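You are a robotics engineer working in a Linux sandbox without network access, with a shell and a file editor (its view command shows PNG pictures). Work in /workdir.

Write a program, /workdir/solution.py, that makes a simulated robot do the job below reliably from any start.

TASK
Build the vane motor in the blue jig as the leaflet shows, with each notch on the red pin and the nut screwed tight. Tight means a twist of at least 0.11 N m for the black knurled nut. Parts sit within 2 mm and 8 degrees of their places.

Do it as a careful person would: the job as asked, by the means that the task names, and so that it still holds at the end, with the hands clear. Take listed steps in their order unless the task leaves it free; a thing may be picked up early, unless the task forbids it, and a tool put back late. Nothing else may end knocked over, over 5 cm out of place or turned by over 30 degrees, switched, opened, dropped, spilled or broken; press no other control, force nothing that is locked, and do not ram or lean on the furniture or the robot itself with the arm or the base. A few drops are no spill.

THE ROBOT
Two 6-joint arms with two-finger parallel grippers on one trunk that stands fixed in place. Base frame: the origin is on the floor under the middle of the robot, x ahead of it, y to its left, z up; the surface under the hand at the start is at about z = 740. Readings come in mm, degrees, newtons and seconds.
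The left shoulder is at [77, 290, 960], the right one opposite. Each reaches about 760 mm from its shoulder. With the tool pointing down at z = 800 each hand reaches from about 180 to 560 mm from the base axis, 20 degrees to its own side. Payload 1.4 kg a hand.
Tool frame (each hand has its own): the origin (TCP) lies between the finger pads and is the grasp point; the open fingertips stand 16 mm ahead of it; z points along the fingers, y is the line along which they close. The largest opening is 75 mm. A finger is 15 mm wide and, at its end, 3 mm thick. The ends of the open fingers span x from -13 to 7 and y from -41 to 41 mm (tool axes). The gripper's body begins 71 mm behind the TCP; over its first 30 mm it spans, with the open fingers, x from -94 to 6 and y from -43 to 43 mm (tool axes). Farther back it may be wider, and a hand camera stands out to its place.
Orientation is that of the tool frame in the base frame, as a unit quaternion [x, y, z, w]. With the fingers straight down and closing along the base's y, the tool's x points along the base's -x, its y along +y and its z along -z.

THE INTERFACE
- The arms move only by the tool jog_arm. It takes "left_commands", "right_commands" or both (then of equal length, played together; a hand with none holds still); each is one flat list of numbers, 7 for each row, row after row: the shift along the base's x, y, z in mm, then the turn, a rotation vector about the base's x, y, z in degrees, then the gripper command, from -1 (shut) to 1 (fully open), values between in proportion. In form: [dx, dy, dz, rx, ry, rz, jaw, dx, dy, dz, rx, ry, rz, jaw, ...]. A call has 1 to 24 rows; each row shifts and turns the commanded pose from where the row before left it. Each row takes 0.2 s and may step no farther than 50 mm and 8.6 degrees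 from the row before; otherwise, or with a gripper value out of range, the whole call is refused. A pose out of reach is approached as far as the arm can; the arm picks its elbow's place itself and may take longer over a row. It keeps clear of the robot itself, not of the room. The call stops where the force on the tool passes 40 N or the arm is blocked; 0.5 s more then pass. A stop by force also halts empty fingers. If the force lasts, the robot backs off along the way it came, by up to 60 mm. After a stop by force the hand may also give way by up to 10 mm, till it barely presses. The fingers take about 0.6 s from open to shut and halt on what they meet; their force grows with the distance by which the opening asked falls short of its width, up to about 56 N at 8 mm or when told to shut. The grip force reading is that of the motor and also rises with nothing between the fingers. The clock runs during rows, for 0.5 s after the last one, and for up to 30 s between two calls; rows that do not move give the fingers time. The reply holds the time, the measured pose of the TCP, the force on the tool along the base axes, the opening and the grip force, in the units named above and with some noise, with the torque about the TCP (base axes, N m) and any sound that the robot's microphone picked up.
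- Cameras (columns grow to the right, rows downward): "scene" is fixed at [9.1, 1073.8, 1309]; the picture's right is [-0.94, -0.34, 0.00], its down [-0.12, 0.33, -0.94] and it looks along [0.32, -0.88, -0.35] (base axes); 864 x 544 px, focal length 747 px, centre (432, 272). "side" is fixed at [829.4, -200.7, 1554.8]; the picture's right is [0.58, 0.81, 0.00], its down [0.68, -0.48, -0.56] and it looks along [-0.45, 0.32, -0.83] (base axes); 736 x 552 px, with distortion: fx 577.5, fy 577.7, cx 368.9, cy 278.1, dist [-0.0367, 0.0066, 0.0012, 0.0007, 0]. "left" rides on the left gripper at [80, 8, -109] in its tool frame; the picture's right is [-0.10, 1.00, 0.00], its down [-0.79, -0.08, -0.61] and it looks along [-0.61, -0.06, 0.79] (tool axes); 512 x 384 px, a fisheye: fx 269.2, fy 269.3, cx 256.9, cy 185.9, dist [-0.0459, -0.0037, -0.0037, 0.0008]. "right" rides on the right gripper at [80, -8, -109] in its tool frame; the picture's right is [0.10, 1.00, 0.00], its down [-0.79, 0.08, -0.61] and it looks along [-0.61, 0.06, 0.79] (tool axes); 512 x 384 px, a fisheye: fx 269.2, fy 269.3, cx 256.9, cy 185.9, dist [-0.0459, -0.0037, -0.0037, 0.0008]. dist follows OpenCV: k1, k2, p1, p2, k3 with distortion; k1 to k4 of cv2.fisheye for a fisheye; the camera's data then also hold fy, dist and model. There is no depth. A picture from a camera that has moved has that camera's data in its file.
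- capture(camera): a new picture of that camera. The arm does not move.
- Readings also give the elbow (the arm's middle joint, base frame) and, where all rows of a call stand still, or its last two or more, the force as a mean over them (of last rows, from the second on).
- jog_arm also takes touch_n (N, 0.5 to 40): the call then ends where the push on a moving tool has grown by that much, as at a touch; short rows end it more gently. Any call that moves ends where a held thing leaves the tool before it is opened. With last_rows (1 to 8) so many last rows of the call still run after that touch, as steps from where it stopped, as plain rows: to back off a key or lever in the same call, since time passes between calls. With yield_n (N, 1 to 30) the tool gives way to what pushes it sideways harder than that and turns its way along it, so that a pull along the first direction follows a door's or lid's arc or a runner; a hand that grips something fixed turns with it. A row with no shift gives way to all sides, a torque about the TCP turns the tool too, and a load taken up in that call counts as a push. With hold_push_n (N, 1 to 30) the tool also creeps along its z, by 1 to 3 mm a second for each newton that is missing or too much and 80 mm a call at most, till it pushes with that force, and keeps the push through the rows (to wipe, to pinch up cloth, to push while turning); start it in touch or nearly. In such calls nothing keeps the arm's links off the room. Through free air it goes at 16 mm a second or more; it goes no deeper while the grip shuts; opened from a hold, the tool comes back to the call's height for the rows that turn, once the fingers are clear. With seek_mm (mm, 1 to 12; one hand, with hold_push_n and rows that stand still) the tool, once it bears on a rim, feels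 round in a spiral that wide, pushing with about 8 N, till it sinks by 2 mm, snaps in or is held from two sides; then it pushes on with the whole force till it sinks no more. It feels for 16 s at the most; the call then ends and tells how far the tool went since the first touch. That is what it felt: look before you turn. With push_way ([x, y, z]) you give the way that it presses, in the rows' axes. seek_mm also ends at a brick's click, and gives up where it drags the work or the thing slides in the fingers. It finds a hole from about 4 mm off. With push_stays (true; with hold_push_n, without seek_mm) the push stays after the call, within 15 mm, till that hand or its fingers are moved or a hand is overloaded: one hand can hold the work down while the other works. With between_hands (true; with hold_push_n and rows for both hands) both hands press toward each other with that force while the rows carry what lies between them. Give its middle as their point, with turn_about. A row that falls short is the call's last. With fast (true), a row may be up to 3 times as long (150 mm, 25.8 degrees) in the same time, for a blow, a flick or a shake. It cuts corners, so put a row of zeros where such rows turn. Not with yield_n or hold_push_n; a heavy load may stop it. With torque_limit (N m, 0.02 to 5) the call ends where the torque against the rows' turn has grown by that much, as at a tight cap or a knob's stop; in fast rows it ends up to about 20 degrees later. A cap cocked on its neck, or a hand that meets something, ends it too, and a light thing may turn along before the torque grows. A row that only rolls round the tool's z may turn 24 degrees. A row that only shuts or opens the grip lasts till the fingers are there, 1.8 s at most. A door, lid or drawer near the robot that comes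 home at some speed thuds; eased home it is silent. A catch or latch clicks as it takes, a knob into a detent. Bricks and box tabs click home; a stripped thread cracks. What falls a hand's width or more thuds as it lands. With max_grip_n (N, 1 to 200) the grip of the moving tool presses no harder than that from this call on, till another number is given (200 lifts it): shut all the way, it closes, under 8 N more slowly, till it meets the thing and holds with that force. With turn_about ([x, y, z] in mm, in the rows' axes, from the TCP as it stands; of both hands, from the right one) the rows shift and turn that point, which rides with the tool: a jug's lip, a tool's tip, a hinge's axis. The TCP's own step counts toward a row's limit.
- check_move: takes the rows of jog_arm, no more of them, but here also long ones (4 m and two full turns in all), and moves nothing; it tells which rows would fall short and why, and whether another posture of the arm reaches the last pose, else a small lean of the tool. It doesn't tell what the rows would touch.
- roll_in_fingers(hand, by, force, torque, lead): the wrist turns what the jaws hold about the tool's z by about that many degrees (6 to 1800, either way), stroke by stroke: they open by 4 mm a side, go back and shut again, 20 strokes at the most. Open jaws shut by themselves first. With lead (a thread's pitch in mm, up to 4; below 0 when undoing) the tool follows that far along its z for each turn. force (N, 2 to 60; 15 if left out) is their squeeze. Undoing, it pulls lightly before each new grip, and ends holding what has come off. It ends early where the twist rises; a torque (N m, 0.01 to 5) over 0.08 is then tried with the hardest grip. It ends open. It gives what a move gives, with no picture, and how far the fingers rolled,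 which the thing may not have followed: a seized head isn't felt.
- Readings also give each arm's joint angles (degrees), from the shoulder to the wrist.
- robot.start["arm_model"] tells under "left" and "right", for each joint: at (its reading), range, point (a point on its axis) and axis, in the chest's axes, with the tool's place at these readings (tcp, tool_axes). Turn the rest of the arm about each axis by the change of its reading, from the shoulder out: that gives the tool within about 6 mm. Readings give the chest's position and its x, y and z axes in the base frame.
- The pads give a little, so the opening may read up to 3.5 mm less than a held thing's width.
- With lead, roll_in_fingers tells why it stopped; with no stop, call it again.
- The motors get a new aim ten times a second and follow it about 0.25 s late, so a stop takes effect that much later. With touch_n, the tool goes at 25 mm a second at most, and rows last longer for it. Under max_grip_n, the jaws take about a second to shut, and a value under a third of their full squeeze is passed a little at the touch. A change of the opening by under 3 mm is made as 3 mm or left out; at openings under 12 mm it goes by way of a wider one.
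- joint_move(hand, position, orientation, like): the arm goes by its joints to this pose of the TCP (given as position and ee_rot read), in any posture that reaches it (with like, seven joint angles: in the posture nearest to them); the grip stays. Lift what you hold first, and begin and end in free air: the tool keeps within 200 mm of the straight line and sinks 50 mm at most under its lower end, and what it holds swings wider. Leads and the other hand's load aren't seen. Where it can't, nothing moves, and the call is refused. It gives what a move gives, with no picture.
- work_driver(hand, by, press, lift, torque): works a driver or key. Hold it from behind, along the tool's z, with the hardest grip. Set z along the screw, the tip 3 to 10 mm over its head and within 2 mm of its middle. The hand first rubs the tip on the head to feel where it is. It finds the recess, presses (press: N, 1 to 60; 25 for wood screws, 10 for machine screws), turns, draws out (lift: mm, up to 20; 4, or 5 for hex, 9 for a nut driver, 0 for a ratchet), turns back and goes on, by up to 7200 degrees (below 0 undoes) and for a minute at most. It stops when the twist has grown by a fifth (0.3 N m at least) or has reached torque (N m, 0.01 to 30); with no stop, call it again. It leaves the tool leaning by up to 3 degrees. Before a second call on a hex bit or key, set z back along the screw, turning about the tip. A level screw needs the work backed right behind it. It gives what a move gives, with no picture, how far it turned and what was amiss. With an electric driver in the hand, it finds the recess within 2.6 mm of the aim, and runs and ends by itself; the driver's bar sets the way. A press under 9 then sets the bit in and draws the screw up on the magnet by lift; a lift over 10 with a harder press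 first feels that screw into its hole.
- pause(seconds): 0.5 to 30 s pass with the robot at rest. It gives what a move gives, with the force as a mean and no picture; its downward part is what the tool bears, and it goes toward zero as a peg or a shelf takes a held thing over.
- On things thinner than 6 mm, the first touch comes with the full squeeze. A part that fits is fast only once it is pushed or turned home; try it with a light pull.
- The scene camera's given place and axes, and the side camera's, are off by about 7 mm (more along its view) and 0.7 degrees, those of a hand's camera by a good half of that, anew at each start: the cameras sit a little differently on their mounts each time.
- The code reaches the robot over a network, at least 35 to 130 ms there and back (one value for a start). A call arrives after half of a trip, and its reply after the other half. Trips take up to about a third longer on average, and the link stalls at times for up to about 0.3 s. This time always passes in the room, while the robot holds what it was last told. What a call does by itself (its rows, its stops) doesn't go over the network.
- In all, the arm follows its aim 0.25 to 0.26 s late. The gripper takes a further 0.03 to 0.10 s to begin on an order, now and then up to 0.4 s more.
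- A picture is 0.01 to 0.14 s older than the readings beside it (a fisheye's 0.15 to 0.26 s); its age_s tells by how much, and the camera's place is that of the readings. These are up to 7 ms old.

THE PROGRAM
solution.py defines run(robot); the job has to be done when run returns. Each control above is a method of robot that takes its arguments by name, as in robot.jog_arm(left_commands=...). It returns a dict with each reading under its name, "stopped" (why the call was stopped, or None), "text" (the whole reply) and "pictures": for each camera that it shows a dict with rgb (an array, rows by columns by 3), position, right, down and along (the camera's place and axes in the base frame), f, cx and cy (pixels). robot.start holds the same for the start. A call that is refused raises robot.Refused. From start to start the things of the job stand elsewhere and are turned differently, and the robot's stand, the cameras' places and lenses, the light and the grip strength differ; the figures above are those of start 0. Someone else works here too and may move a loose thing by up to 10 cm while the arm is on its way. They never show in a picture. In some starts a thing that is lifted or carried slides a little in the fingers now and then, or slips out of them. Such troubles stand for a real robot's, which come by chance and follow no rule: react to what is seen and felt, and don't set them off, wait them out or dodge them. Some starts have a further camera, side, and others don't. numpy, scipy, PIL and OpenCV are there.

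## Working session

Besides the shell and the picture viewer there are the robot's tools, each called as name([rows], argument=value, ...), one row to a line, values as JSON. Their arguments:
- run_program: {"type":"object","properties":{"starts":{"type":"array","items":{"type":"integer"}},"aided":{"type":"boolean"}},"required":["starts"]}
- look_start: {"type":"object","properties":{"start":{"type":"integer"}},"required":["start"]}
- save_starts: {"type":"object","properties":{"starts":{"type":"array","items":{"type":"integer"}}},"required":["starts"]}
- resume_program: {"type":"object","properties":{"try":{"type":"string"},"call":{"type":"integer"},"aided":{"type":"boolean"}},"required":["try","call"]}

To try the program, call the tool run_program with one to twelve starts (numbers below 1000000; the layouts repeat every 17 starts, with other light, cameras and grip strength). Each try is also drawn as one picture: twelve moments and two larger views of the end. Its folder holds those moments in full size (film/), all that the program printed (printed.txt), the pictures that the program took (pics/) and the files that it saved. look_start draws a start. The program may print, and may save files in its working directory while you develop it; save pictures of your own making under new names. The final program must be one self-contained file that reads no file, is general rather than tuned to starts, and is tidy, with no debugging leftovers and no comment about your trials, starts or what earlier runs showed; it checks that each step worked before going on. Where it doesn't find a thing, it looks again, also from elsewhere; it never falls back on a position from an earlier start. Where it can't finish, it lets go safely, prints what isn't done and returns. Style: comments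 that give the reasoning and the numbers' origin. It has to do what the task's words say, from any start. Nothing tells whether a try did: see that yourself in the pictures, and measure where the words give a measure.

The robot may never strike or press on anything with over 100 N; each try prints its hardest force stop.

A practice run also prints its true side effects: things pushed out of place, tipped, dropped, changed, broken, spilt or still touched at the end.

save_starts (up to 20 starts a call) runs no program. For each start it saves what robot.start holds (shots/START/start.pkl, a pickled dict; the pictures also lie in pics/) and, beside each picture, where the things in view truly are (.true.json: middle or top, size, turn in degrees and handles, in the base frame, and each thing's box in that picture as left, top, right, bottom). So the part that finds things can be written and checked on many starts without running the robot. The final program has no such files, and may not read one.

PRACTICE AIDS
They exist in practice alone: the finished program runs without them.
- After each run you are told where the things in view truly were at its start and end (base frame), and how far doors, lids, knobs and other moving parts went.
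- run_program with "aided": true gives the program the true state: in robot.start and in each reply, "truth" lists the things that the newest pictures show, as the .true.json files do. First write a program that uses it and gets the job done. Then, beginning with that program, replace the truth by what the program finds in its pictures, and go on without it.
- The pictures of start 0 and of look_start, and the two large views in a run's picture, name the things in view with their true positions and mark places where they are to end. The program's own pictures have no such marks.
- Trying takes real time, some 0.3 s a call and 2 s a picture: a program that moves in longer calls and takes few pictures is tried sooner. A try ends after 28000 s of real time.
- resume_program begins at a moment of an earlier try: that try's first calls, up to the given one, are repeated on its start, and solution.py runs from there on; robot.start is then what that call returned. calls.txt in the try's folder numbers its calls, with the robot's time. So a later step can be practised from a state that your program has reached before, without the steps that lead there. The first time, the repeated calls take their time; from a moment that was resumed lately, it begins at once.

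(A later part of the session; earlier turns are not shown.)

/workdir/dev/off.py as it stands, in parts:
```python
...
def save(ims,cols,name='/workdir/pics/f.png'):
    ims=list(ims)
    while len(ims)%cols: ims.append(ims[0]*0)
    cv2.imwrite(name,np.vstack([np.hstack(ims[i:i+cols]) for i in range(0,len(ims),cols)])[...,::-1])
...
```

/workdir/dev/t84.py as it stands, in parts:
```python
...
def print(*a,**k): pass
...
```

View /tmp/m380.png

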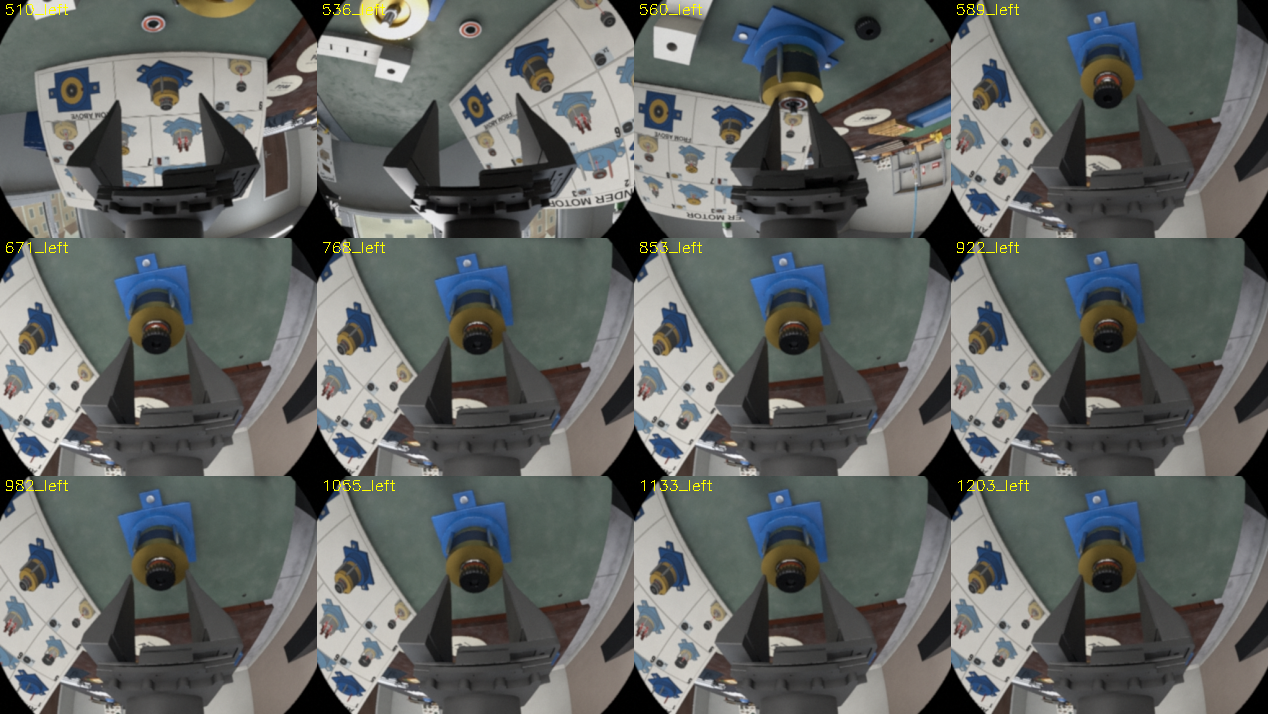

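View /tmp/m377.png

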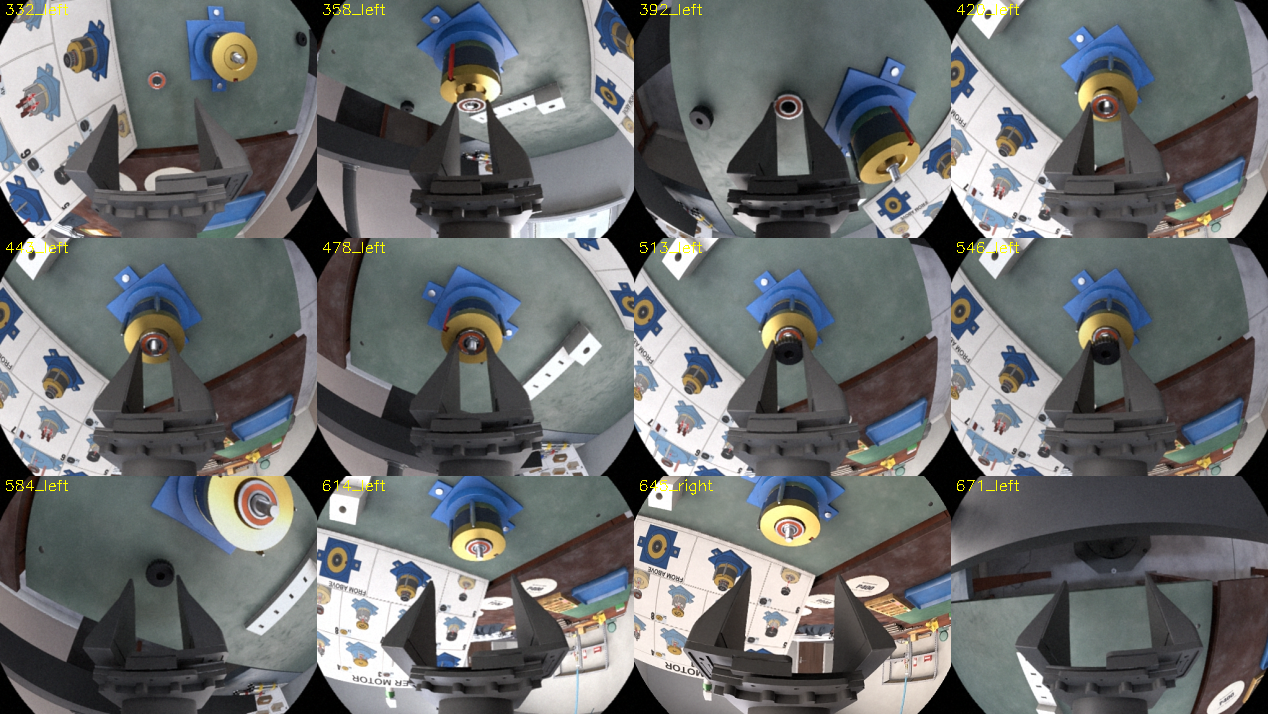

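```bash
cd /workdir; cmp solution.py final_v3.py && echo same; wc -l solution.py; ls; nproc
```

```text
same
2212 solution.py
build.py
crops.py
dev
final_v1.py
final_v2.py
final_v3.py
lay.py
mont.py
old
pics
runs
shots
solution.py
src
src_bak10
src_bak11
src_bak12
src_bak13
src_bak14
src_bak15
src_bak16
src_bak17
src_bak18
src_bak19
src_bak20
src_bak21
src_bak22
src_bak23
src_bak24
src_bak6
src_bak7
src_bak8
src_bak9
start0
2
```

run_program(starts=[381,382,383,384,385,386,387])

```text
start 381: the program ran to its end; ended at 898 s after 448 calls; force stops 0; side effects: none; picture: runs/075_start381/film.png
truly, at the start (base frame, mm): ball bearing middle [543.0, 148.0, 744.0], turned -94.0 degrees; bronze end plate middle [439.0, 205.0, 745.0], turned -78.0 degrees; ball bearing middle [372.0, 25.0, 744.0], turned -138.0 degrees; bronze end plate middle [540.0, 63.0, 745.0], turned 125.0 degrees; dark motor cylinder middle [273.0, 35.0, 752.0], turned -19.0 degrees; slotted rotor middle [362.0, 47.0, 778.0], turned 123.0 degrees; fibre vane middle [477.0, -74.0, 755.0], turned -102.0 degrees; fibre vane middle [444.0, -67.0, 755.0], turned -102.0 degrees; fibre vane middle [411.0, -60.0, 755.0], turned -102.0 degrees; fibre vane middle [377.0, -53.0, 755.0], turned -102.0 degrees; black knurled nut middle [387.0, -198.0, 748.0], turned 153.0 degrees; nylon parts holder middle [456.0, -70.0, 756.0], turned 78.0 degrees; blue tray middle [370.0, 572.0, 771.0], turned -90.0 degrees; fine P400 sanding disc middle [540.0, 373.0, 761.0], turned 115.0 degrees; wooden bar holder middle [553.0, 572.0, 768.0], turned -90.0 degrees; yellow-taped bundle middle [135.0, -480.0, 758.0], turned -179.0 degrees
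truly, at the end (base frame, mm): ball bearing middle [450.0, 100.0, 765.0], turned -103.0 degrees; bronze end plate middle [450.0, 100.0, 769.0], turned -90.0 degrees; ball bearing middle [450.0, 100.0, 807.0], turned -49.0 degrees; bronze end plate middle [450.0, 100.0, 803.0], turned -89.0 degrees; dark motor cylinder middle [451.0, 100.0, 786.0], turned -90.0 degrees; slotted rotor middle [450.0, 100.0, 786.0], turned 176.0 degrees; fibre vane middle [449.0, 86.0, 785.0], turned -94.0 degrees; fibre vane middle [435.0, 102.0, 785.0], turned 176.0 degrees; fibre vane middle [465.0, 99.0, 785.0], turned -4.0 degrees; fibre vane middle [451.0, 115.0, 785.0], turned 86.0 degrees; black knurled nut middle [450.0, 100.0, 819.0], turned -122.0 degrees; yellow-taped bundle middle [135.0, -480.0, 758.0], turned -179.0 degrees; red-taped bundle middle [65.0, -480.0, 758.0], turned -180.0 degrees; blue tray middle [370.0, 572.0, 771.0], turned -90.0 degrees; fine P400 sanding disc middle [540.0, 373.0, 761.0], turned 115.0 degrees; blue-taped bundle middle [-5.0, -480.0, 758.0], turned 179.0 degrees

start 382: the program ran to its end; ended at 858 s after 411 calls; force stops 0; side effects: none; picture: runs/075_start382/film.png
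truly, at the start (base frame, mm): ball bearing middle [529.0, -197.0, 744.0], turned 69.0 degrees; bronze end plate middle [341.0, 217.0, 745.0], turned -70.0 degrees; ball bearing middle [411.0, 204.0, 744.0], turned -179.0 degrees; bronze end plate middle [493.0, 234.0, 745.0], turned 22.0 degrees; dark motor cylinder middle [537.0, 84.0, 752.0], turned 71.0 degrees; slotted rotor middle [319.0, 99.0, 778.0], turned 39.0 degrees; fibre vane middle [502.0, -41.0, 755.0], turned -106.0 degrees; fibre vane middle [469.0, -32.0, 755.0], turned -106.0 degrees; fibre vane middle [436.0, -23.0, 755.0], turned -106.0 degrees; fibre vane middle [403.0, -14.0, 755.0], turned -106.0 degrees; black knurled nut middle [306.0, -112.0, 748.0], turned 176.0 degrees; blue tray middle [370.0, 572.0, 771.0], turned -90.0 degrees; nylon parts holder middle [480.0, -35.0, 756.0], turned 74.0 degrees; fine P400 sanding disc middle [540.0, 373.0, 761.0], turned 115.0 degrees; wooden bar holder middle [553.0, 572.0, 768.0], turned -90.0 degrees; leaflet middle [694.0, 55.0, 873.0], turned -90.0 degrees
truly, at the end (base frame, mm): ball bearing middle [450.0, 100.0, 807.0], turned 151.0 degrees; bronze end plate middle [450.0, 100.0, 769.0], turned -93.0 degrees; ball bearing middle [450.0, 100.0, 765.0], turned -89.0 degrees; bronze end plate middle [450.0, 100.0, 803.0], turned -89.0 degrees; dark motor cylinder middle [451.0, 100.0, 786.0], turned -90.0 degrees; slotted rotor middle [450.0, 100.0, 786.0], turned 86.0 degrees; fibre vane middle [435.0, 101.0, 785.0], turned 176.0 degrees; fibre vane middle [466.0, 99.0, 785.0], turned 176.0 degrees; fibre vane middle [449.0, 85.0, 785.0], turned 86.0 degrees; fibre vane middle [451.0, 115.0, 785.0], turned 86.0 degrees; black knurled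 nut middle [450.0, 100.0, 819.0], turned -97.0 degrees; yellow-taped bundle middle [135.0, -480.0, 758.0], turned -179.0 degrees; red-taped bundle middle [65.0, -480.0, 758.0], turned -180.0 degrees; blue tray middle [370.0, 572.0, 771.0], turned -90.0 degrees; fine P400 sanding disc middle [540.0, 373.0, 761.0], turned 115.0 degrees; blue-taped bundle middle [-5.0, -480.0, 758.0], turned 179.0 degrees

start 383: the program ran to its end; ended at 841 s after 398 calls; force stops 0; side effects: none; picture: runs/075_start383/film.png
truly, at the start (base frame, mm): ball bearing middle [298.0, -234.0, 744.0], turned 157.0 degrees; bronze end plate middle [258.0, 215.0, 745.0], turned -97.0 degrees; ball bearing middle [207.0, -13.0, 744.0], turned 155.0 degrees; bronze end plate middle [436.0, 68.0, 745.0], turned 48.0 degrees; dark motor cylinder middle [233.0, 128.0, 752.0], turned 156.0 degrees; slotted rotor middle [229.0, -102.0, 778.0], turned -169.0 degrees; fibre vane middle [392.0, -29.0, 755.0], turned -91.0 degrees; fibre vane middle [358.0, -28.0, 755.0], turned -91.0 degrees; fibre vane middle [324.0, -28.0, 755.0], turned -91.0 degrees; fibre vane middle [290.0, -27.0, 755.0], turned -91.0 degrees; black knurled nut middle [233.0, 52.0, 748.0], turned 56.0 degrees; nylon parts holder middle [370.0, -29.0, 756.0], turned 89.0 degrees; fine P400 sanding disc middle [440.0, 373.0, 761.0], turned 115.0 degrees; leaflet middle [599.0, 43.0, 873.0], turned -89.0 degrees; medium P240 sanding disc middle [585.0, 369.0, 761.0], turned 95.0 degrees
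truly, at the end (base frame, mm): ball bearing middle [350.0, 100.0, 765.0], turned -112.0 degrees; bronze end plate middle [350.0, 100.0, 769.0], turned -90.0 degrees; ball bearing middle [350.0, 100.0, 807.0], turned -112.0 degrees; bronze end plate middle [350.0, 100.0, 803.0], turned -89.0 degrees; dark motor cylinder middle [350.0, 100.0, 786.0], turned -90.0 degrees; slotted rotor middle [350.0, 100.0, 786.0], turned -94.0 degrees; fibre vane middle [335.0, 101.0, 785.0], turned -4.0 degrees; fibre vane middle [349.0, 85.0, 785.0], turned -94.0 degrees; fibre vane middle [365.0, 99.0, 785.0], turned -4.0 degrees; fibre vane middle [351.0, 115.0, 785.0], turned 86.0 degrees; black knurled nut middle [350.0, 100.0, 819.0], turned 149.0 degrees; fine P400 sanding disc middle [440.0, 373.0, 761.0], turned 115.0 degrees; blue tray middle [270.0, 572.0, 771.0], turned -90.0 degrees; yellow-taped bundle middle [35.0, -480.0, 758.0], turned -179.0 degrees; wooden bar holder middle [453.0, 572.0, 768.0], turned -90.0 degrees; medium P240 sanding disc middle [585.0, 369.0, 761.0], turned 95.0 degrees

start 384: the program ran to its end; ended at 1183 s after 641 calls; force stops 0; side effects: none; picture: runs/075_start384/film.png
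truly, at the start (base frame, mm): ball bearing middle [366.0, -233.0, 744.0], turned 49.0 degrees; bronze end plate middle [357.0, 114.0, 745.0], turned -83.0 degrees; ball bearing middle [585.0, -80.0, 744.0], turned -138.0 degrees; bronze end plate middle [562.0, 148.0, 745.0], turned 40.0 degrees; dark motor cylinder middle [421.0, -5.0, 752.0], turned -96.0 degrees; slotted rotor middle [561.0, -187.0, 778.0], turned -176.0 degrees; fibre vane middle [442.0, -122.0, 755.0], turned -81.0 degrees; fibre vane middle [408.0, -127.0, 755.0], turned -81.0 degrees; fibre vane middle [375.0, -133.0, 755.0], turned -81.0 degrees; fibre vane middle [341.0, -138.0, 755.0], turned -81.0 degrees; black knurled nut middle [312.0, -35.0, 748.0], turned -88.0 degrees; nylon parts holder middle [420.0, -125.0, 756.0], turned 99.0 degrees; yellow-taped bundle middle [185.0, -580.0, 758.0], turned -179.0 degrees; fine P400 sanding disc middle [590.0, 273.0, 761.0], turned 115.0 degrees; red-taped bundle middle [115.0, -580.0, 758.0], turned -180.0 degrees
truly, at the end (base frame, mm): ball bearing middle [500.0, 0.0, 765.0], turned -169.0 degrees; bronze end plate middle [500.0, 0.0, 769.0], turned -90.0 degrees; ball bearing middle [500.0, 0.0, 807.0], turned -164.0 degrees; bronze end plate middle [500.0, 0.0, 803.0], turned -90.0 degrees; dark motor cylinder middle [500.0, 0.0, 786.0], turned -90.0 degrees; slotted rotor middle [500.0, 0.0, 786.0], turned -94.0 degrees; fibre vane middle [485.0, 2.0, 785.0], turned 175.0 degrees; fibre vane middle [499.0, -14.0, 785.0], turned 85.0 degrees; fibre vane middle [514.0, -1.0, 785.0], turned 176.0 degrees; fibre vane middle [501.0, 16.0, 785.0], turned -94.0 degrees; black knurled nut middle [500.0, 0.0, 819.0], turned 27.0 degrees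; blue tray middle [420.0, 472.0, 771.0], turned -90.0 degrees; yellow-taped bundle middle [185.0, -580.0, 758.0], turned -179.0 degrees; red-taped bundle middle [115.0, -580.0, 758.0], turned -180.0 degrees; nylon parts holder middle [418.0, -125.0, 756.0], turned 99.0 degrees; blue-taped bundle middle [45.0, -580.0, 758.0], turned 179.0 degrees
Trying again, because the right arm fell short: stopped in row 6 (right hand): the held thing left the tool; the commanded pose is now the measured one.
Trying again, because the lower plate is not where it was.

start 385: the program ran to its end; ended at 877 s after 453 calls; force stops 0; side effects: none; picture: runs/075_start385/film.png
truly, at the start (base frame, mm): ball bearing middle [539.0, 68.0, 744.0], turned -131.0 degrees; bronze end plate middle [403.0, 97.0, 745.0], turned -92.0 degrees; ball bearing middle [510.0, -241.0, 744.0], turned 85.0 degrees; bronze end plate middle [496.0, 135.0, 745.0], turned 96.0 degrees; dark motor cylinder middle [311.0, -25.0, 752.0], turned -40.0 degrees; slotted rotor middle [351.0, -216.0, 778.0], turned 86.0 degrees; fibre vane middle [411.0, -136.0, 755.0], turned -92.0 degrees; fibre vane middle [377.0, -134.0, 755.0], turned -92.0 degrees; fibre vane middle [343.0, -133.0, 755.0], turned -92.0 degrees; fibre vane middle [309.0, -131.0, 755.0], turned -92.0 degrees; black knurled nut middle [297.0, 62.0, 748.0], turned -173.0 degrees; nylon parts holder middle [389.0, -135.0, 756.0], turned 88.0 degrees; fine P400 sanding disc middle [540.0, 273.0, 761.0], turned 115.0 degrees; leaflet middle [701.0, -42.0, 873.0], turned -89.0 degrees
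truly, at the end (base frame, mm): ball bearing middle [450.0, 0.0, 807.0], turned 120.0 degrees; bronze end plate middle [450.0, 0.0, 769.0], turned -90.0 degrees; ball bearing middle [450.0, 0.0, 765.0], turned 173.0 degrees; bronze end plate middle [450.0, 0.0, 803.0], turned -91.0 degrees; dark motor cylinder middle [450.0, 0.0, 786.0], turned -90.0 degrees; slotted rotor middle [450.0, 0.0, 786.0], turned 176.0 degrees; fibre vane middle [465.0, -1.0, 785.0], turned 176.0 degrees; fibre vane middle [435.0, 1.0, 785.0], turned -4.0 degrees; fibre vane middle [449.0, -15.0, 785.0], turned 86.0 degrees; fibre vane middle [451.0, 14.0, 785.0], turned -94.0 degrees; black knurled nut middle [450.0, 0.0, 819.0], turned -89.0 degrees; blue tray middle [370.0, 472.0, 771.0], turned -90.0 degrees; nylon parts holder middle [387.0, -134.0, 756.0], turned 88.0 degrees; yellow-taped bundle middle [135.0, -580.0, 758.0], turned -179.0 degrees; fine P400 sanding disc middle [540.0, 273.0, 761.0], turned 115.0 degrees; red-taped bundle middle [65.0, -580.0, 758.0], turned -180.0 degrees

start 386: the program ran to its end; ended at 1200 s after 670 calls; force stops 0; side effects: none; picture: runs/075_start386/film.png
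truly, at the start (base frame, mm): ball bearing middle [390.0, 91.0, 744.0], turned 92.0 degrees; bronze end plate middle [449.0, 272.0, 745.0], turned -91.0 degrees; ball bearing middle [396.0, -88.0, 744.0], turned -131.0 degrees; bronze end plate middle [444.0, 162.0, 745.0], turned 116.0 degrees; dark motor cylinder middle [628.0, 179.0, 752.0], turned 109.0 degrees; slotted rotor middle [485.0, -170.0, 778.0], turned -29.0 degrees; fibre vane middle [493.0, 14.0, 755.0], turned -85.0 degrees; fibre vane middle [459.0, 11.0, 755.0], turned -85.0 degrees; fibre vane middle [425.0, 8.0, 755.0], turned -85.0 degrees; fibre vane middle [391.0, 5.0, 755.0], turned -85.0 degrees; black knurled nut middle [639.0, 29.0, 748.0], turned 23.0 degrees; nylon parts holder middle [471.0, 12.0, 756.0], turned 95.0 degrees; blue tray middle [470.0, 622.0, 771.0], turned -90.0 degrees; yellow-taped bundle middle [235.0, -430.0, 758.0], turned -179.0 degrees; red-taped bundle middle [165.0, -430.0, 758.0], turned -180.0 degrees
truly, at the end (base frame, mm): ball bearing middle [550.0, 150.0, 765.0], turned -176.0 degrees; bronze end plate middle [550.0, 150.0, 769.0], turned -90.0 degrees; ball bearing middle [550.0, 150.0, 807.0], turned 116.0 degrees; bronze end plate middle [550.0, 150.0, 803.0], turned -90.0 degrees; dark motor cylinder middle [550.0, 150.0, 786.0], turned -90.0 degrees; slotted rotor middle [550.0, 150.0, 786.0], turned -4.0 degrees; fibre vane middle [566.0, 149.0, 785.0], turned -3.0 degrees; fibre vane middle [549.0, 135.0, 785.0], turned -93.0 degrees; fibre vane middle [535.0, 151.0, 785.0], turned -3.0 degrees; fibre vane middle [551.0, 166.0, 785.0], turned 86.0 degrees; black knurled nut middle [550.0, 150.0, 819.0], turned -46.0 degrees; yellow-taped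 bundle middle [235.0, -430.0, 758.0], turned -179.0 degrees; red-taped bundle middle [165.0, -430.0, 758.0], turned -180.0 degrees; blue-taped bundle middle [95.0, -430.0, 758.0], turned 179.0 degrees; blue tray middle [470.0, 622.0, 771.0], turned -90.0 degrees; fine P400 sanding disc middle [640.0, 423.0, 761.0], turned 115.0 degrees
truly, parts that move: brown tube carton left wall turns from 90 (shut) to 0 (open) degrees: 2 at the start, 2 to 2 on the way, 2 at the end
Trying again, because the vane has come out of its slot.

start 387: the program ran to its end; ended at 835 s after 405 calls; force stops 0; side effects: none; picture: runs/075_start387/film.png
truly, at the start (base frame, mm): ball bearing middle [284.0, 2.0, 744.0], turned 87.0 degrees; bronze end plate middle [397.0, 245.0, 745.0], turned -79.0 degrees; ball bearing middle [527.0, 96.0, 744.0], turned -107.0 degrees; bronze end plate middle [540.0, 275.0, 745.0], turned -90.0 degrees; dark motor cylinder middle [331.0, 142.0, 752.0], turned 61.0 degrees; slotted rotor middle [501.0, 274.0, 778.0], turned 125.0 degrees; fibre vane middle [456.0, 31.0, 755.0], turned -89.0 degrees; fibre vane middle [422.0, 31.0, 755.0], turned -89.0 degrees; fibre vane middle [388.0, 31.0, 755.0], turned -89.0 degrees; fibre vane middle [354.0, 30.0, 755.0], turned -89.0 degrees; black knurled nut middle [538.0, 151.0, 748.0], turned -71.0 degrees; nylon parts holder middle [434.0, 31.0, 756.0], turned 91.0 degrees; fine P400 sanding disc middle [540.0, 423.0, 761.0], turned 115.0 degrees; leaflet middle [692.0, 90.0, 873.0], turned -88.0 degrees
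truly, at the end (base frame, mm): ball bearing middle [450.0, 150.0, 765.0], turned 178.0 degrees; bronze end plate middle [450.0, 150.0, 769.0], turned -90.0 degrees; ball bearing middle [450.0, 150.0, 807.0], turned 35.0 degrees; bronze end plate middle [450.0, 150.0, 803.0], turned -89.0 degrees; dark motor cylinder middle [450.0, 150.0, 786.0], turned -90.0 degrees; slotted rotor middle [450.0, 150.0, 786.0], turned 176.0 degrees; fibre vane middle [435.0, 151.0, 785.0], turned -3.0 degrees; fibre vane middle [465.0, 149.0, 785.0], turned -3.0 degrees; fibre vane middle [449.0, 136.0, 785.0], turned -94.0 degrees; fibre vane middle [451.0, 165.0, 785.0], turned 85.0 degrees; black knurled nut middle [450.0, 150.0, 819.0], turned 65.0 degrees; yellow-taped bundle middle [135.0, -430.0, 758.0], turned -179.0 degrees; red-taped bundle middle [65.0, -430.0, 758.0], turned -180.0 degrees; fine P400 sanding disc middle [540.0, 423.0, 761.0], turned 115.0 degrees; blue tray middle [370.0, 622.0, 771.0], turned -90.0 degrees; nylon parts holder middle [433.0, 31.0, 756.0], turned 91.0 degrees
```

```bash
cd /workdir; for d in runs/074_start378 runs/074_start379 runs/074_start380 runs/075_start38*; do echo "== $d"; ls $d | tr '\n' ' '; echo; cat $d/printed.txt | tail -5; tail -8 $d/calls.txt | cut -c1-260; done; grep -n "def " src/g_job.py
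```

```text
== runs/074_start378
calls.txt film film.png pics printed.txt solution.py 
Trying again, because the left arm fell short: stopped in row 11 (left hand): the held thing left the tool; the commanded pose is now the measured one.
412 868.0 s capture
413 871.2 s jog_arm
414 873.4 s jog_arm
415 875.1 s jog_arm
416 875.9 s joint_move
417 877.5 s jog_arm
418 877.7 s capture
419 882.2 s jog_arm
== runs/074_start379
calls.txt film film.png pics printed.txt solution.py 
Trying again, because the left arm fell short: stopped in row 6 (left hand): the held thing left the tool; the commanded pose is now the measured one.
444 896.7 s capture
445 899.3 s jog_arm
446 900.6 s jog_arm
447 902.2 s jog_arm
448 902.9 s joint_move
449 904.3 s jog_arm
450 904.3 s capture
451 909.0 s jog_arm
== runs/074_start380
calls.txt film film.png pics printed.txt solution.py 
Trying again, because the fingers shut without the vane.
Trying again, because the fingers do not get round the bearing.
Trying again, because the fingers do not get round the bearing.
Trying again, because the nut does not get tight.
Trying again, because the fingers shut without the nut.
1131 2393.2 s capture
1132 2395.9 s jog_arm
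1133 2401.3 s jog_arm
1134 2402.8 s jog_arm
1135 2403.6 s joint_move
1136 2405.4 s jog_arm
1137 2405.4 s capture
1138 2410.4 s jog_arm
== runs/075_start381
calls.txt film film.png pics printed.txt solution.py 
441 884.4 s capture
442 887.1 s jog_arm
443 889.1 s jog_arm
444 890.7 s jog_arm
445 891.5 s joint_move
446 892.9 s jog_arm
447 893.0 s capture
448 897.9 s jog_arm
== runs/075_start382
calls.txt film film.png pics printed.txt solution.py 
404 837.6 s jog_arm
405 844.2 s jog_arm
406 847.8 s jog_arm
407 849.4 s jog_arm
408 850.3 s joint_move
409 852.9 s jog_arm
410 853.0 s capture
411 858.0 s jog_arm
== runs/075_start383
calls.txt film film.png pics printed.txt solution.py 
391 825.4 s capture
392 828.1 s jog_arm
393 832.4 s jog_arm
394 834.0 s jog_arm
395 834.8 s joint_move
396 836.5 s jog_arm
397 836.6 s capture
398 841.3 s jog_arm
== runs/075_start384
calls.txt film film.png pics printed.txt solution.py 
Trying again, because the right arm fell short: stopped in row 6 (right hand): the held thing left the tool; the commanded pose is now the measured one.
Trying again, because the lower plate is not where it was.
634 1170.5 s joint_move
635 1173.1 s jog_arm
636 1173.2 s capture
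637 1174.2 s pause
638 1174.3 s capture
639 1176.5 s jog_arm
640 1178.0 s jog_arm
641 1183.1 s jog_arm
== runs/075_start385
calls.txt film film.png pics printed.txt solution.py 
446 852.7 s jog_arm
447 862.9 s jog_arm
448 865.5 s jog_arm
449 867.0 s jog_arm
450 869.6 s jog_arm
451 869.7 s capture
452 875.7 s jog_arm
453 876.7 s jog_arm
== runs/075_start386
calls.txt film film.png pics printed.txt solution.py 
Trying again, because the vane has come out of its slot.
663 1189.2 s jog_arm
664 1190.8 s jog_arm
665 1191.6 s joint_move
666 1193.4 s jog_arm
667 1193.5 s capture
668 1194.6 s pause
669 1194.7 s capture
670 1199.6 s jog_arm
== runs/075_start387
calls.txt film film.png pics printed.txt solution.py 
398 817.4 s capture
399 820.2 s jog_arm
400 825.9 s jog_arm
401 827.4 s jog_arm
402 828.2 s joint_move
403 830.3 s jog_arm
404 830.4 s capture
405 835.4 s jog_arm
3:def report(twist):  # DEBUG
15:    def __init__(self, play):
18:    def missed(self, spot):
21:    def likeliest(self):
28:    def __init__(self, bench, way):
36:    def holding(self):
40:    def hover(self):
54:    def look_closely(self):
65:    def feel_bench(self):
81:    def close_in(self):
107:    def take(self):
141:    def see_held(self, picture, changes, strictness):
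165:    def see_jig(self, picture, span=0):
187:    def see(self, span=0):
199:    def target(self, rise, spot=(0, 0)):
203:    def miss(self):
207:    def approach(self):
215:    def press(self, ledge):
223:    def insert(self):
256:    def sink(self):
265:        def room(rise):
288:    def set_down(self, seat):
297:    def put_aside(self):
305:    def let_go(self, opening, strained=True):
317:    def lies_home(self, picture):
342:    def verify(self):
365:    def __init__(self, bench):
375:    def arc(self, end, rise):
381:    def measure(self):
395:    def stroke(self, degrees, speed):
415:    def tighten(self):
440:def stacked(height, clear, gate, loose=1.5):
455:    def __init__(self, robot):
460:    def seats(self, shape, seat):
472:    def plan(self, shape, seat):
496:    def relay(self, best, putting):
510:    def move(self, shape, seat):
541:    def tighten(self):
545:    def free_hand(self):
559:    def recover(self, trouble):
573:    def attempt(self, step, *arguments):
584:    def build(self):
595:    def left_to_do(self):
599:    def withdraw(self):
607:def run(robot):
```

View /workdir/runs/075_start386/film.png

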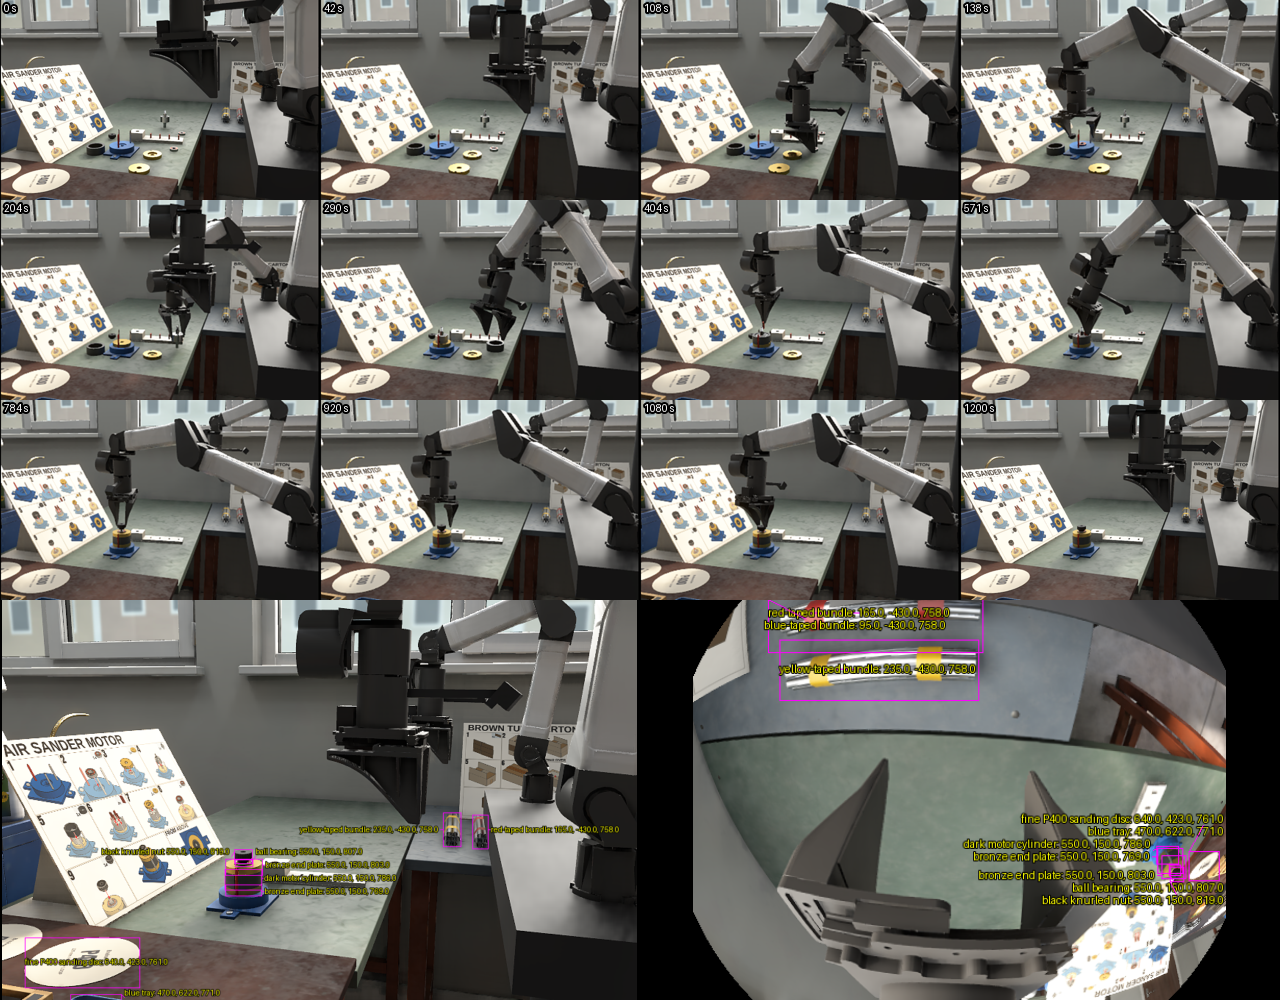

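```bash
cd /workdir; python3 - <<'E'
from PIL import Image, ImageDraw
import glob
ds=['runs/074_start378','runs/074_start379','runs/074_start380']+sorted(glob.glob('runs/075_start38*'))
W,H=400,252
m=Image.new('RGB',(W*4,H*3))
for i,d in enumerate(ds):
    fs=sorted(glob.glob(d+'/film/*'))
    fs=[f for f in fs if f.endswith(('png','jpg'))]
    if i==0: print(fs)
    im=Image.open(d+'/film.png').convert('RGB').crop((960,400,1280,600)).resize((W,H),Image.LANCZOS)
    ImageDraw.Draw(im).text((60,4),d[-3:],fill=(255,255,0))
    m.paste(im,((i%4)*W,(i//4)*H))
m.save('pics/ends_378_387.png')
E
sed -n '/^class Spanner\|^class Tight\|def arc/,/^def stacked/p' solution.py | head -120; sed -n '/def tighten(self):/,$p' solution.py | tail -75; grep -n -i "debug\|truth\|open(\|\.save\|imwrite\|trial\|start [0-9]" solution.py
```

```text
['runs/074_start378/film/00_0s.png', 'runs/074_start378/film/01_28s.png', 'runs/074_start378/film/02_61s.png', 'runs/074_start378/film/03_119s.png', 'runs/074_start378/film/04_158s.png', 'runs/074_start378/film/05_202s.png', 'runs/074_start378/film/06_277s.png', 'runs/074_start378/film/07_353s.png', 'runs/074_start378/film/08_442s.png', 'runs/074_start378/film/09_548s.png', 'runs/074_start378/film/10_722s.png', 'runs/074_start378/film/11_882s.png']
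class Spanner(Hand):
    """Screws the nut down in strokes, as far round as an arm can go without letting go."""

    TRAVEL, PITCH = 8, 1.25  # from where the nut catches down to the bearing, and of the thread
    OPENING = 50
    # The robot's stop goes by the torque beyond its own friction, so 0.16 N m pass the 0.11 asked.
    # At this squeeze the pads slip near 0.27 N m, which keeps a late stop from harming the thread.
    TORQUE, SQUEEZE = 0.16, 40

    def __init__(self, bench):
        grips, frame = Grips(bench.arms, NUT), raised(bench.calibration.jig @ bench.built.pop().frame, -self.TRAVEL)
        grip, sweep = grips.longest_turn(frame, (0, self.TRAVEL), self.OPENING, bench.obstacles())
        super().__init__(bench, Way(Thing(NUT, frame), grips, grip, Seat(frame)))
        self.sweep, self.rise = min(sweep - YAW_STEP, 200), self.TRAVEL
        self.idle = [0.1]  # torque readings of strokes that ran free: the wrist's own friction
        if self.sweep < 40:
            raise Trouble('no arm can turn the nut')

    def arc(self, end, rise):
        """Joint waypoints round the shaft, to this many degrees clockwise from the start of a stroke."""
        start = wrapped(-yaw_of(inverse(self.jig @ self.place) @ self.arm.tool() @ self.held) - 100) + 100
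        return [self.arm.reaching(self.jig @ self.place @ upright(0, 0, rise, -angle) @ self.way.hold)
                for angle in np.linspace(start, end, int(abs(end - start) / 10) + 2)[1:]]

    def measure(self):
        """Finds how high the nut still stands, and brings the open fingers round it."""
        picture = self.arm.look()
        self.see_jig(picture, 6)
        seat = self.jig @ self.place
        guesses = [raised(seat, self.rise + change) for change in (0, -2, 2)]
        fit = best_fit(NUT, guesses, picture, spread([0.4, 0.4, 3], 0.3))
        if fit.support > 0.45:
            self.rise = np.clip(gap(seat, fit.frame)[2], 0, self.TRAVEL)
        for _ in range(3):
            if np.abs(self.miss()[:3] - UP * self.rise).max() > 2.5:
                self.arm.drop_in(self.target(self.rise))

    def stroke(self, degrees, speed):
        """Grips, turns, lets go and turns back; tells whether the nut resisted."""
        arm = self.arm
        arm.grip(0)
        arm.play(max_grip_n=self.SQUEEZE)
        if not self.holding():
            raise Trouble('the fingers shut without the nut')
        self.rise = max(0, self.rise - degrees / 360 * self.PITCH)
        stop = arm.follow(self.arc(degrees, self.rise - 1), speed, False, torque_limit=self.TORQUE)
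        # The robot may miss a twist that rises within a row; then the reading at the end shows it.
        twist = arm.reply[arm.hand + '_ft_torque'][2]
        resisted = 'torque' in stop or 'left the tool' in stop or twist > np.median(self.idle) + self.TORQUE
        self.idle += [twist] * (not stop and not resisted)
        resisted &= self.holding()  # fingers that have slid off the top tell nothing
        arm.grip(self.OPENING)
        arm.play()
        arm.follow(self.arc(0, self.rise))
        return resisted

    def tighten(self):
        """The nut is tight when it is seen down on the bearing and resists two strokes in a row.

        Pads that slip fast over the knurl may show little torque, so near the end every
        other stroke is a short, slow one.
        """
        self.bench.call(self.arm)
        self.arm.set_jaw(self.OPENING)
        self.arm.travel(self.target(self.rise + 10))
        self.see_jig(self.arm.look(), 8)
        self.arm.line(self.target(self.rise), 50)
        resisted, short = 0, False
        for _ in range(int(self.TRAVEL / self.PITCH * 360 / self.sweep) + 24):
            self.measure()
            if resisted > 1 and self.rise < 2:
                return
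            if resisted > 3:
                raise Trouble(f'the nut jams {self.rise:.0f} mm over the bearing')
            short = resisted > 0 or (self.rise < 1.2 and not short)
            resisted = resisted + 1 if self.stroke(*((30, 20) if short else (self.sweep, 160))) else 0
        raise Trouble('the nut does not get tight')


# ---------------------------------------------------------------- the job

def stacked(height, clear, gate, loose=1.5):
        hand.let_go(hand.part.ajar, strained=shape is not VANE)
        hand.verify()

    def tighten(self):
        self.hand = self.spanner
        self.hand.tighten()

    def free_hand(self):
        """Takes the working hand up, and stands what it still holds on the bench."""
        hand = self.hand
        hand.arm.span = 75
        if hand is self.spanner or not hand.holding():
            if hand.arm.load:  # it has dropped, so it is to be sought under the hand
                hand.thing.frame = upright(*hand.arm.tool()[:2, 3], TABLE, yaw_of(hand.thing.frame))
            hand.arm.load = 0
            if hand.arm.jaw == -1:
                hand.arm.grip(hand.part.ajar)
            hand.arm.line(raised(hand.arm.tool(), 30), 60, False)
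        else:
            hand.put_aside()

    def recover(self, trouble):
        """Puts things right for another try of the step that went wrong."""
        self.failures += 1
        if self.hand is None or self.failures > PATIENCE:
            raise trouble
        print(f'Trying again, because {trouble}.')
        try:
            self.free_hand()
        except Trouble as further:
            return self.recover(further)
        if isinstance(trouble, Lost) and self.hand is not self.spanner:
            self.bench.seek(self.hand.thing)

    def attempt(self, step, *arguments):
        """Tries one step and tells whether it worked."""
        self.hand = None
        try:
            step(*arguments)
        except Trouble as trouble:
            self.recover(trouble)
            return False
        return True

    def build(self):
        self.bench.survey()
        while len(self.bench.built) < len(STEPS):
            self.attempt(self.move, *STEPS[len(self.bench.built)])
        self.spanner = Spanner(self.bench)
        while not self.attempt(self.tighten):
            pass
        self.hand = None

    def left_to_do(self):
        parts = [] if self.spanner else [shape.name for shape, _ in STEPS[len(self.bench.built):]]
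        return ', '.join([f'fit the {name}' for name in parts] + ['tighten the nut'])

    def withdraw(self):
        """Stands down whatever is still held, and takes both hands away from the work."""
        if self.hand is not None:
            self.free_hand()
        for arm in self.arms:
            self.bench.park(arm)


def run(robot):
    job = Job(robot)
    try:
        job.build()
    except (Trouble, ValueError) as trouble:  # the latter if a fit or a plan has nothing to go on
        print(f'Not done: {job.left_to_do()}. Stopped because {trouble}.')
    try:
        job.withdraw()
    except Trouble as trouble:
        print(f'Not done: take the hands away. Stopped because {trouble}.')
623:    """Where one arm's tool is for given joint readings, as the motors have it and in truth."""
```

View /workdir/pics/ends_378_387.png

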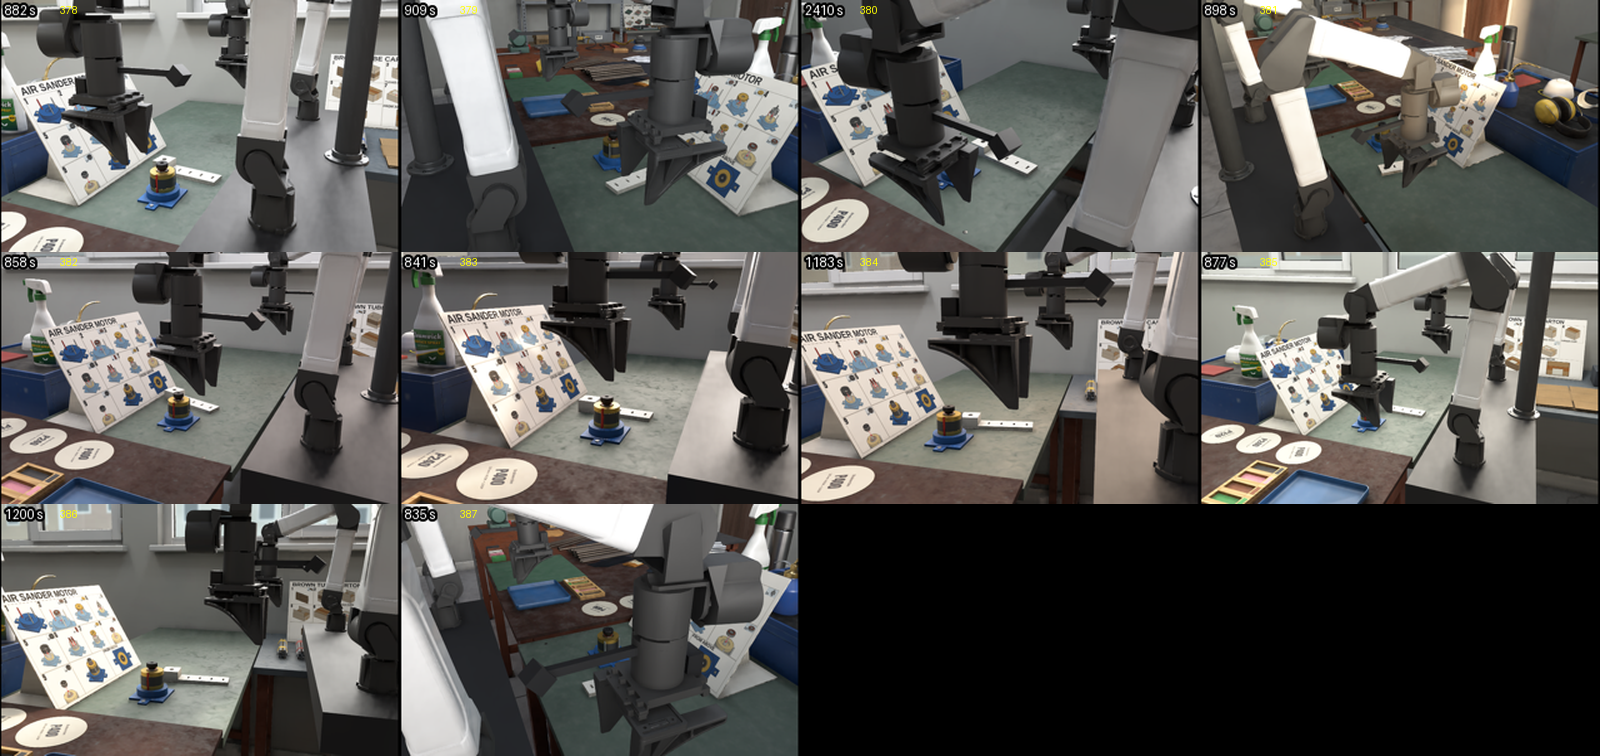

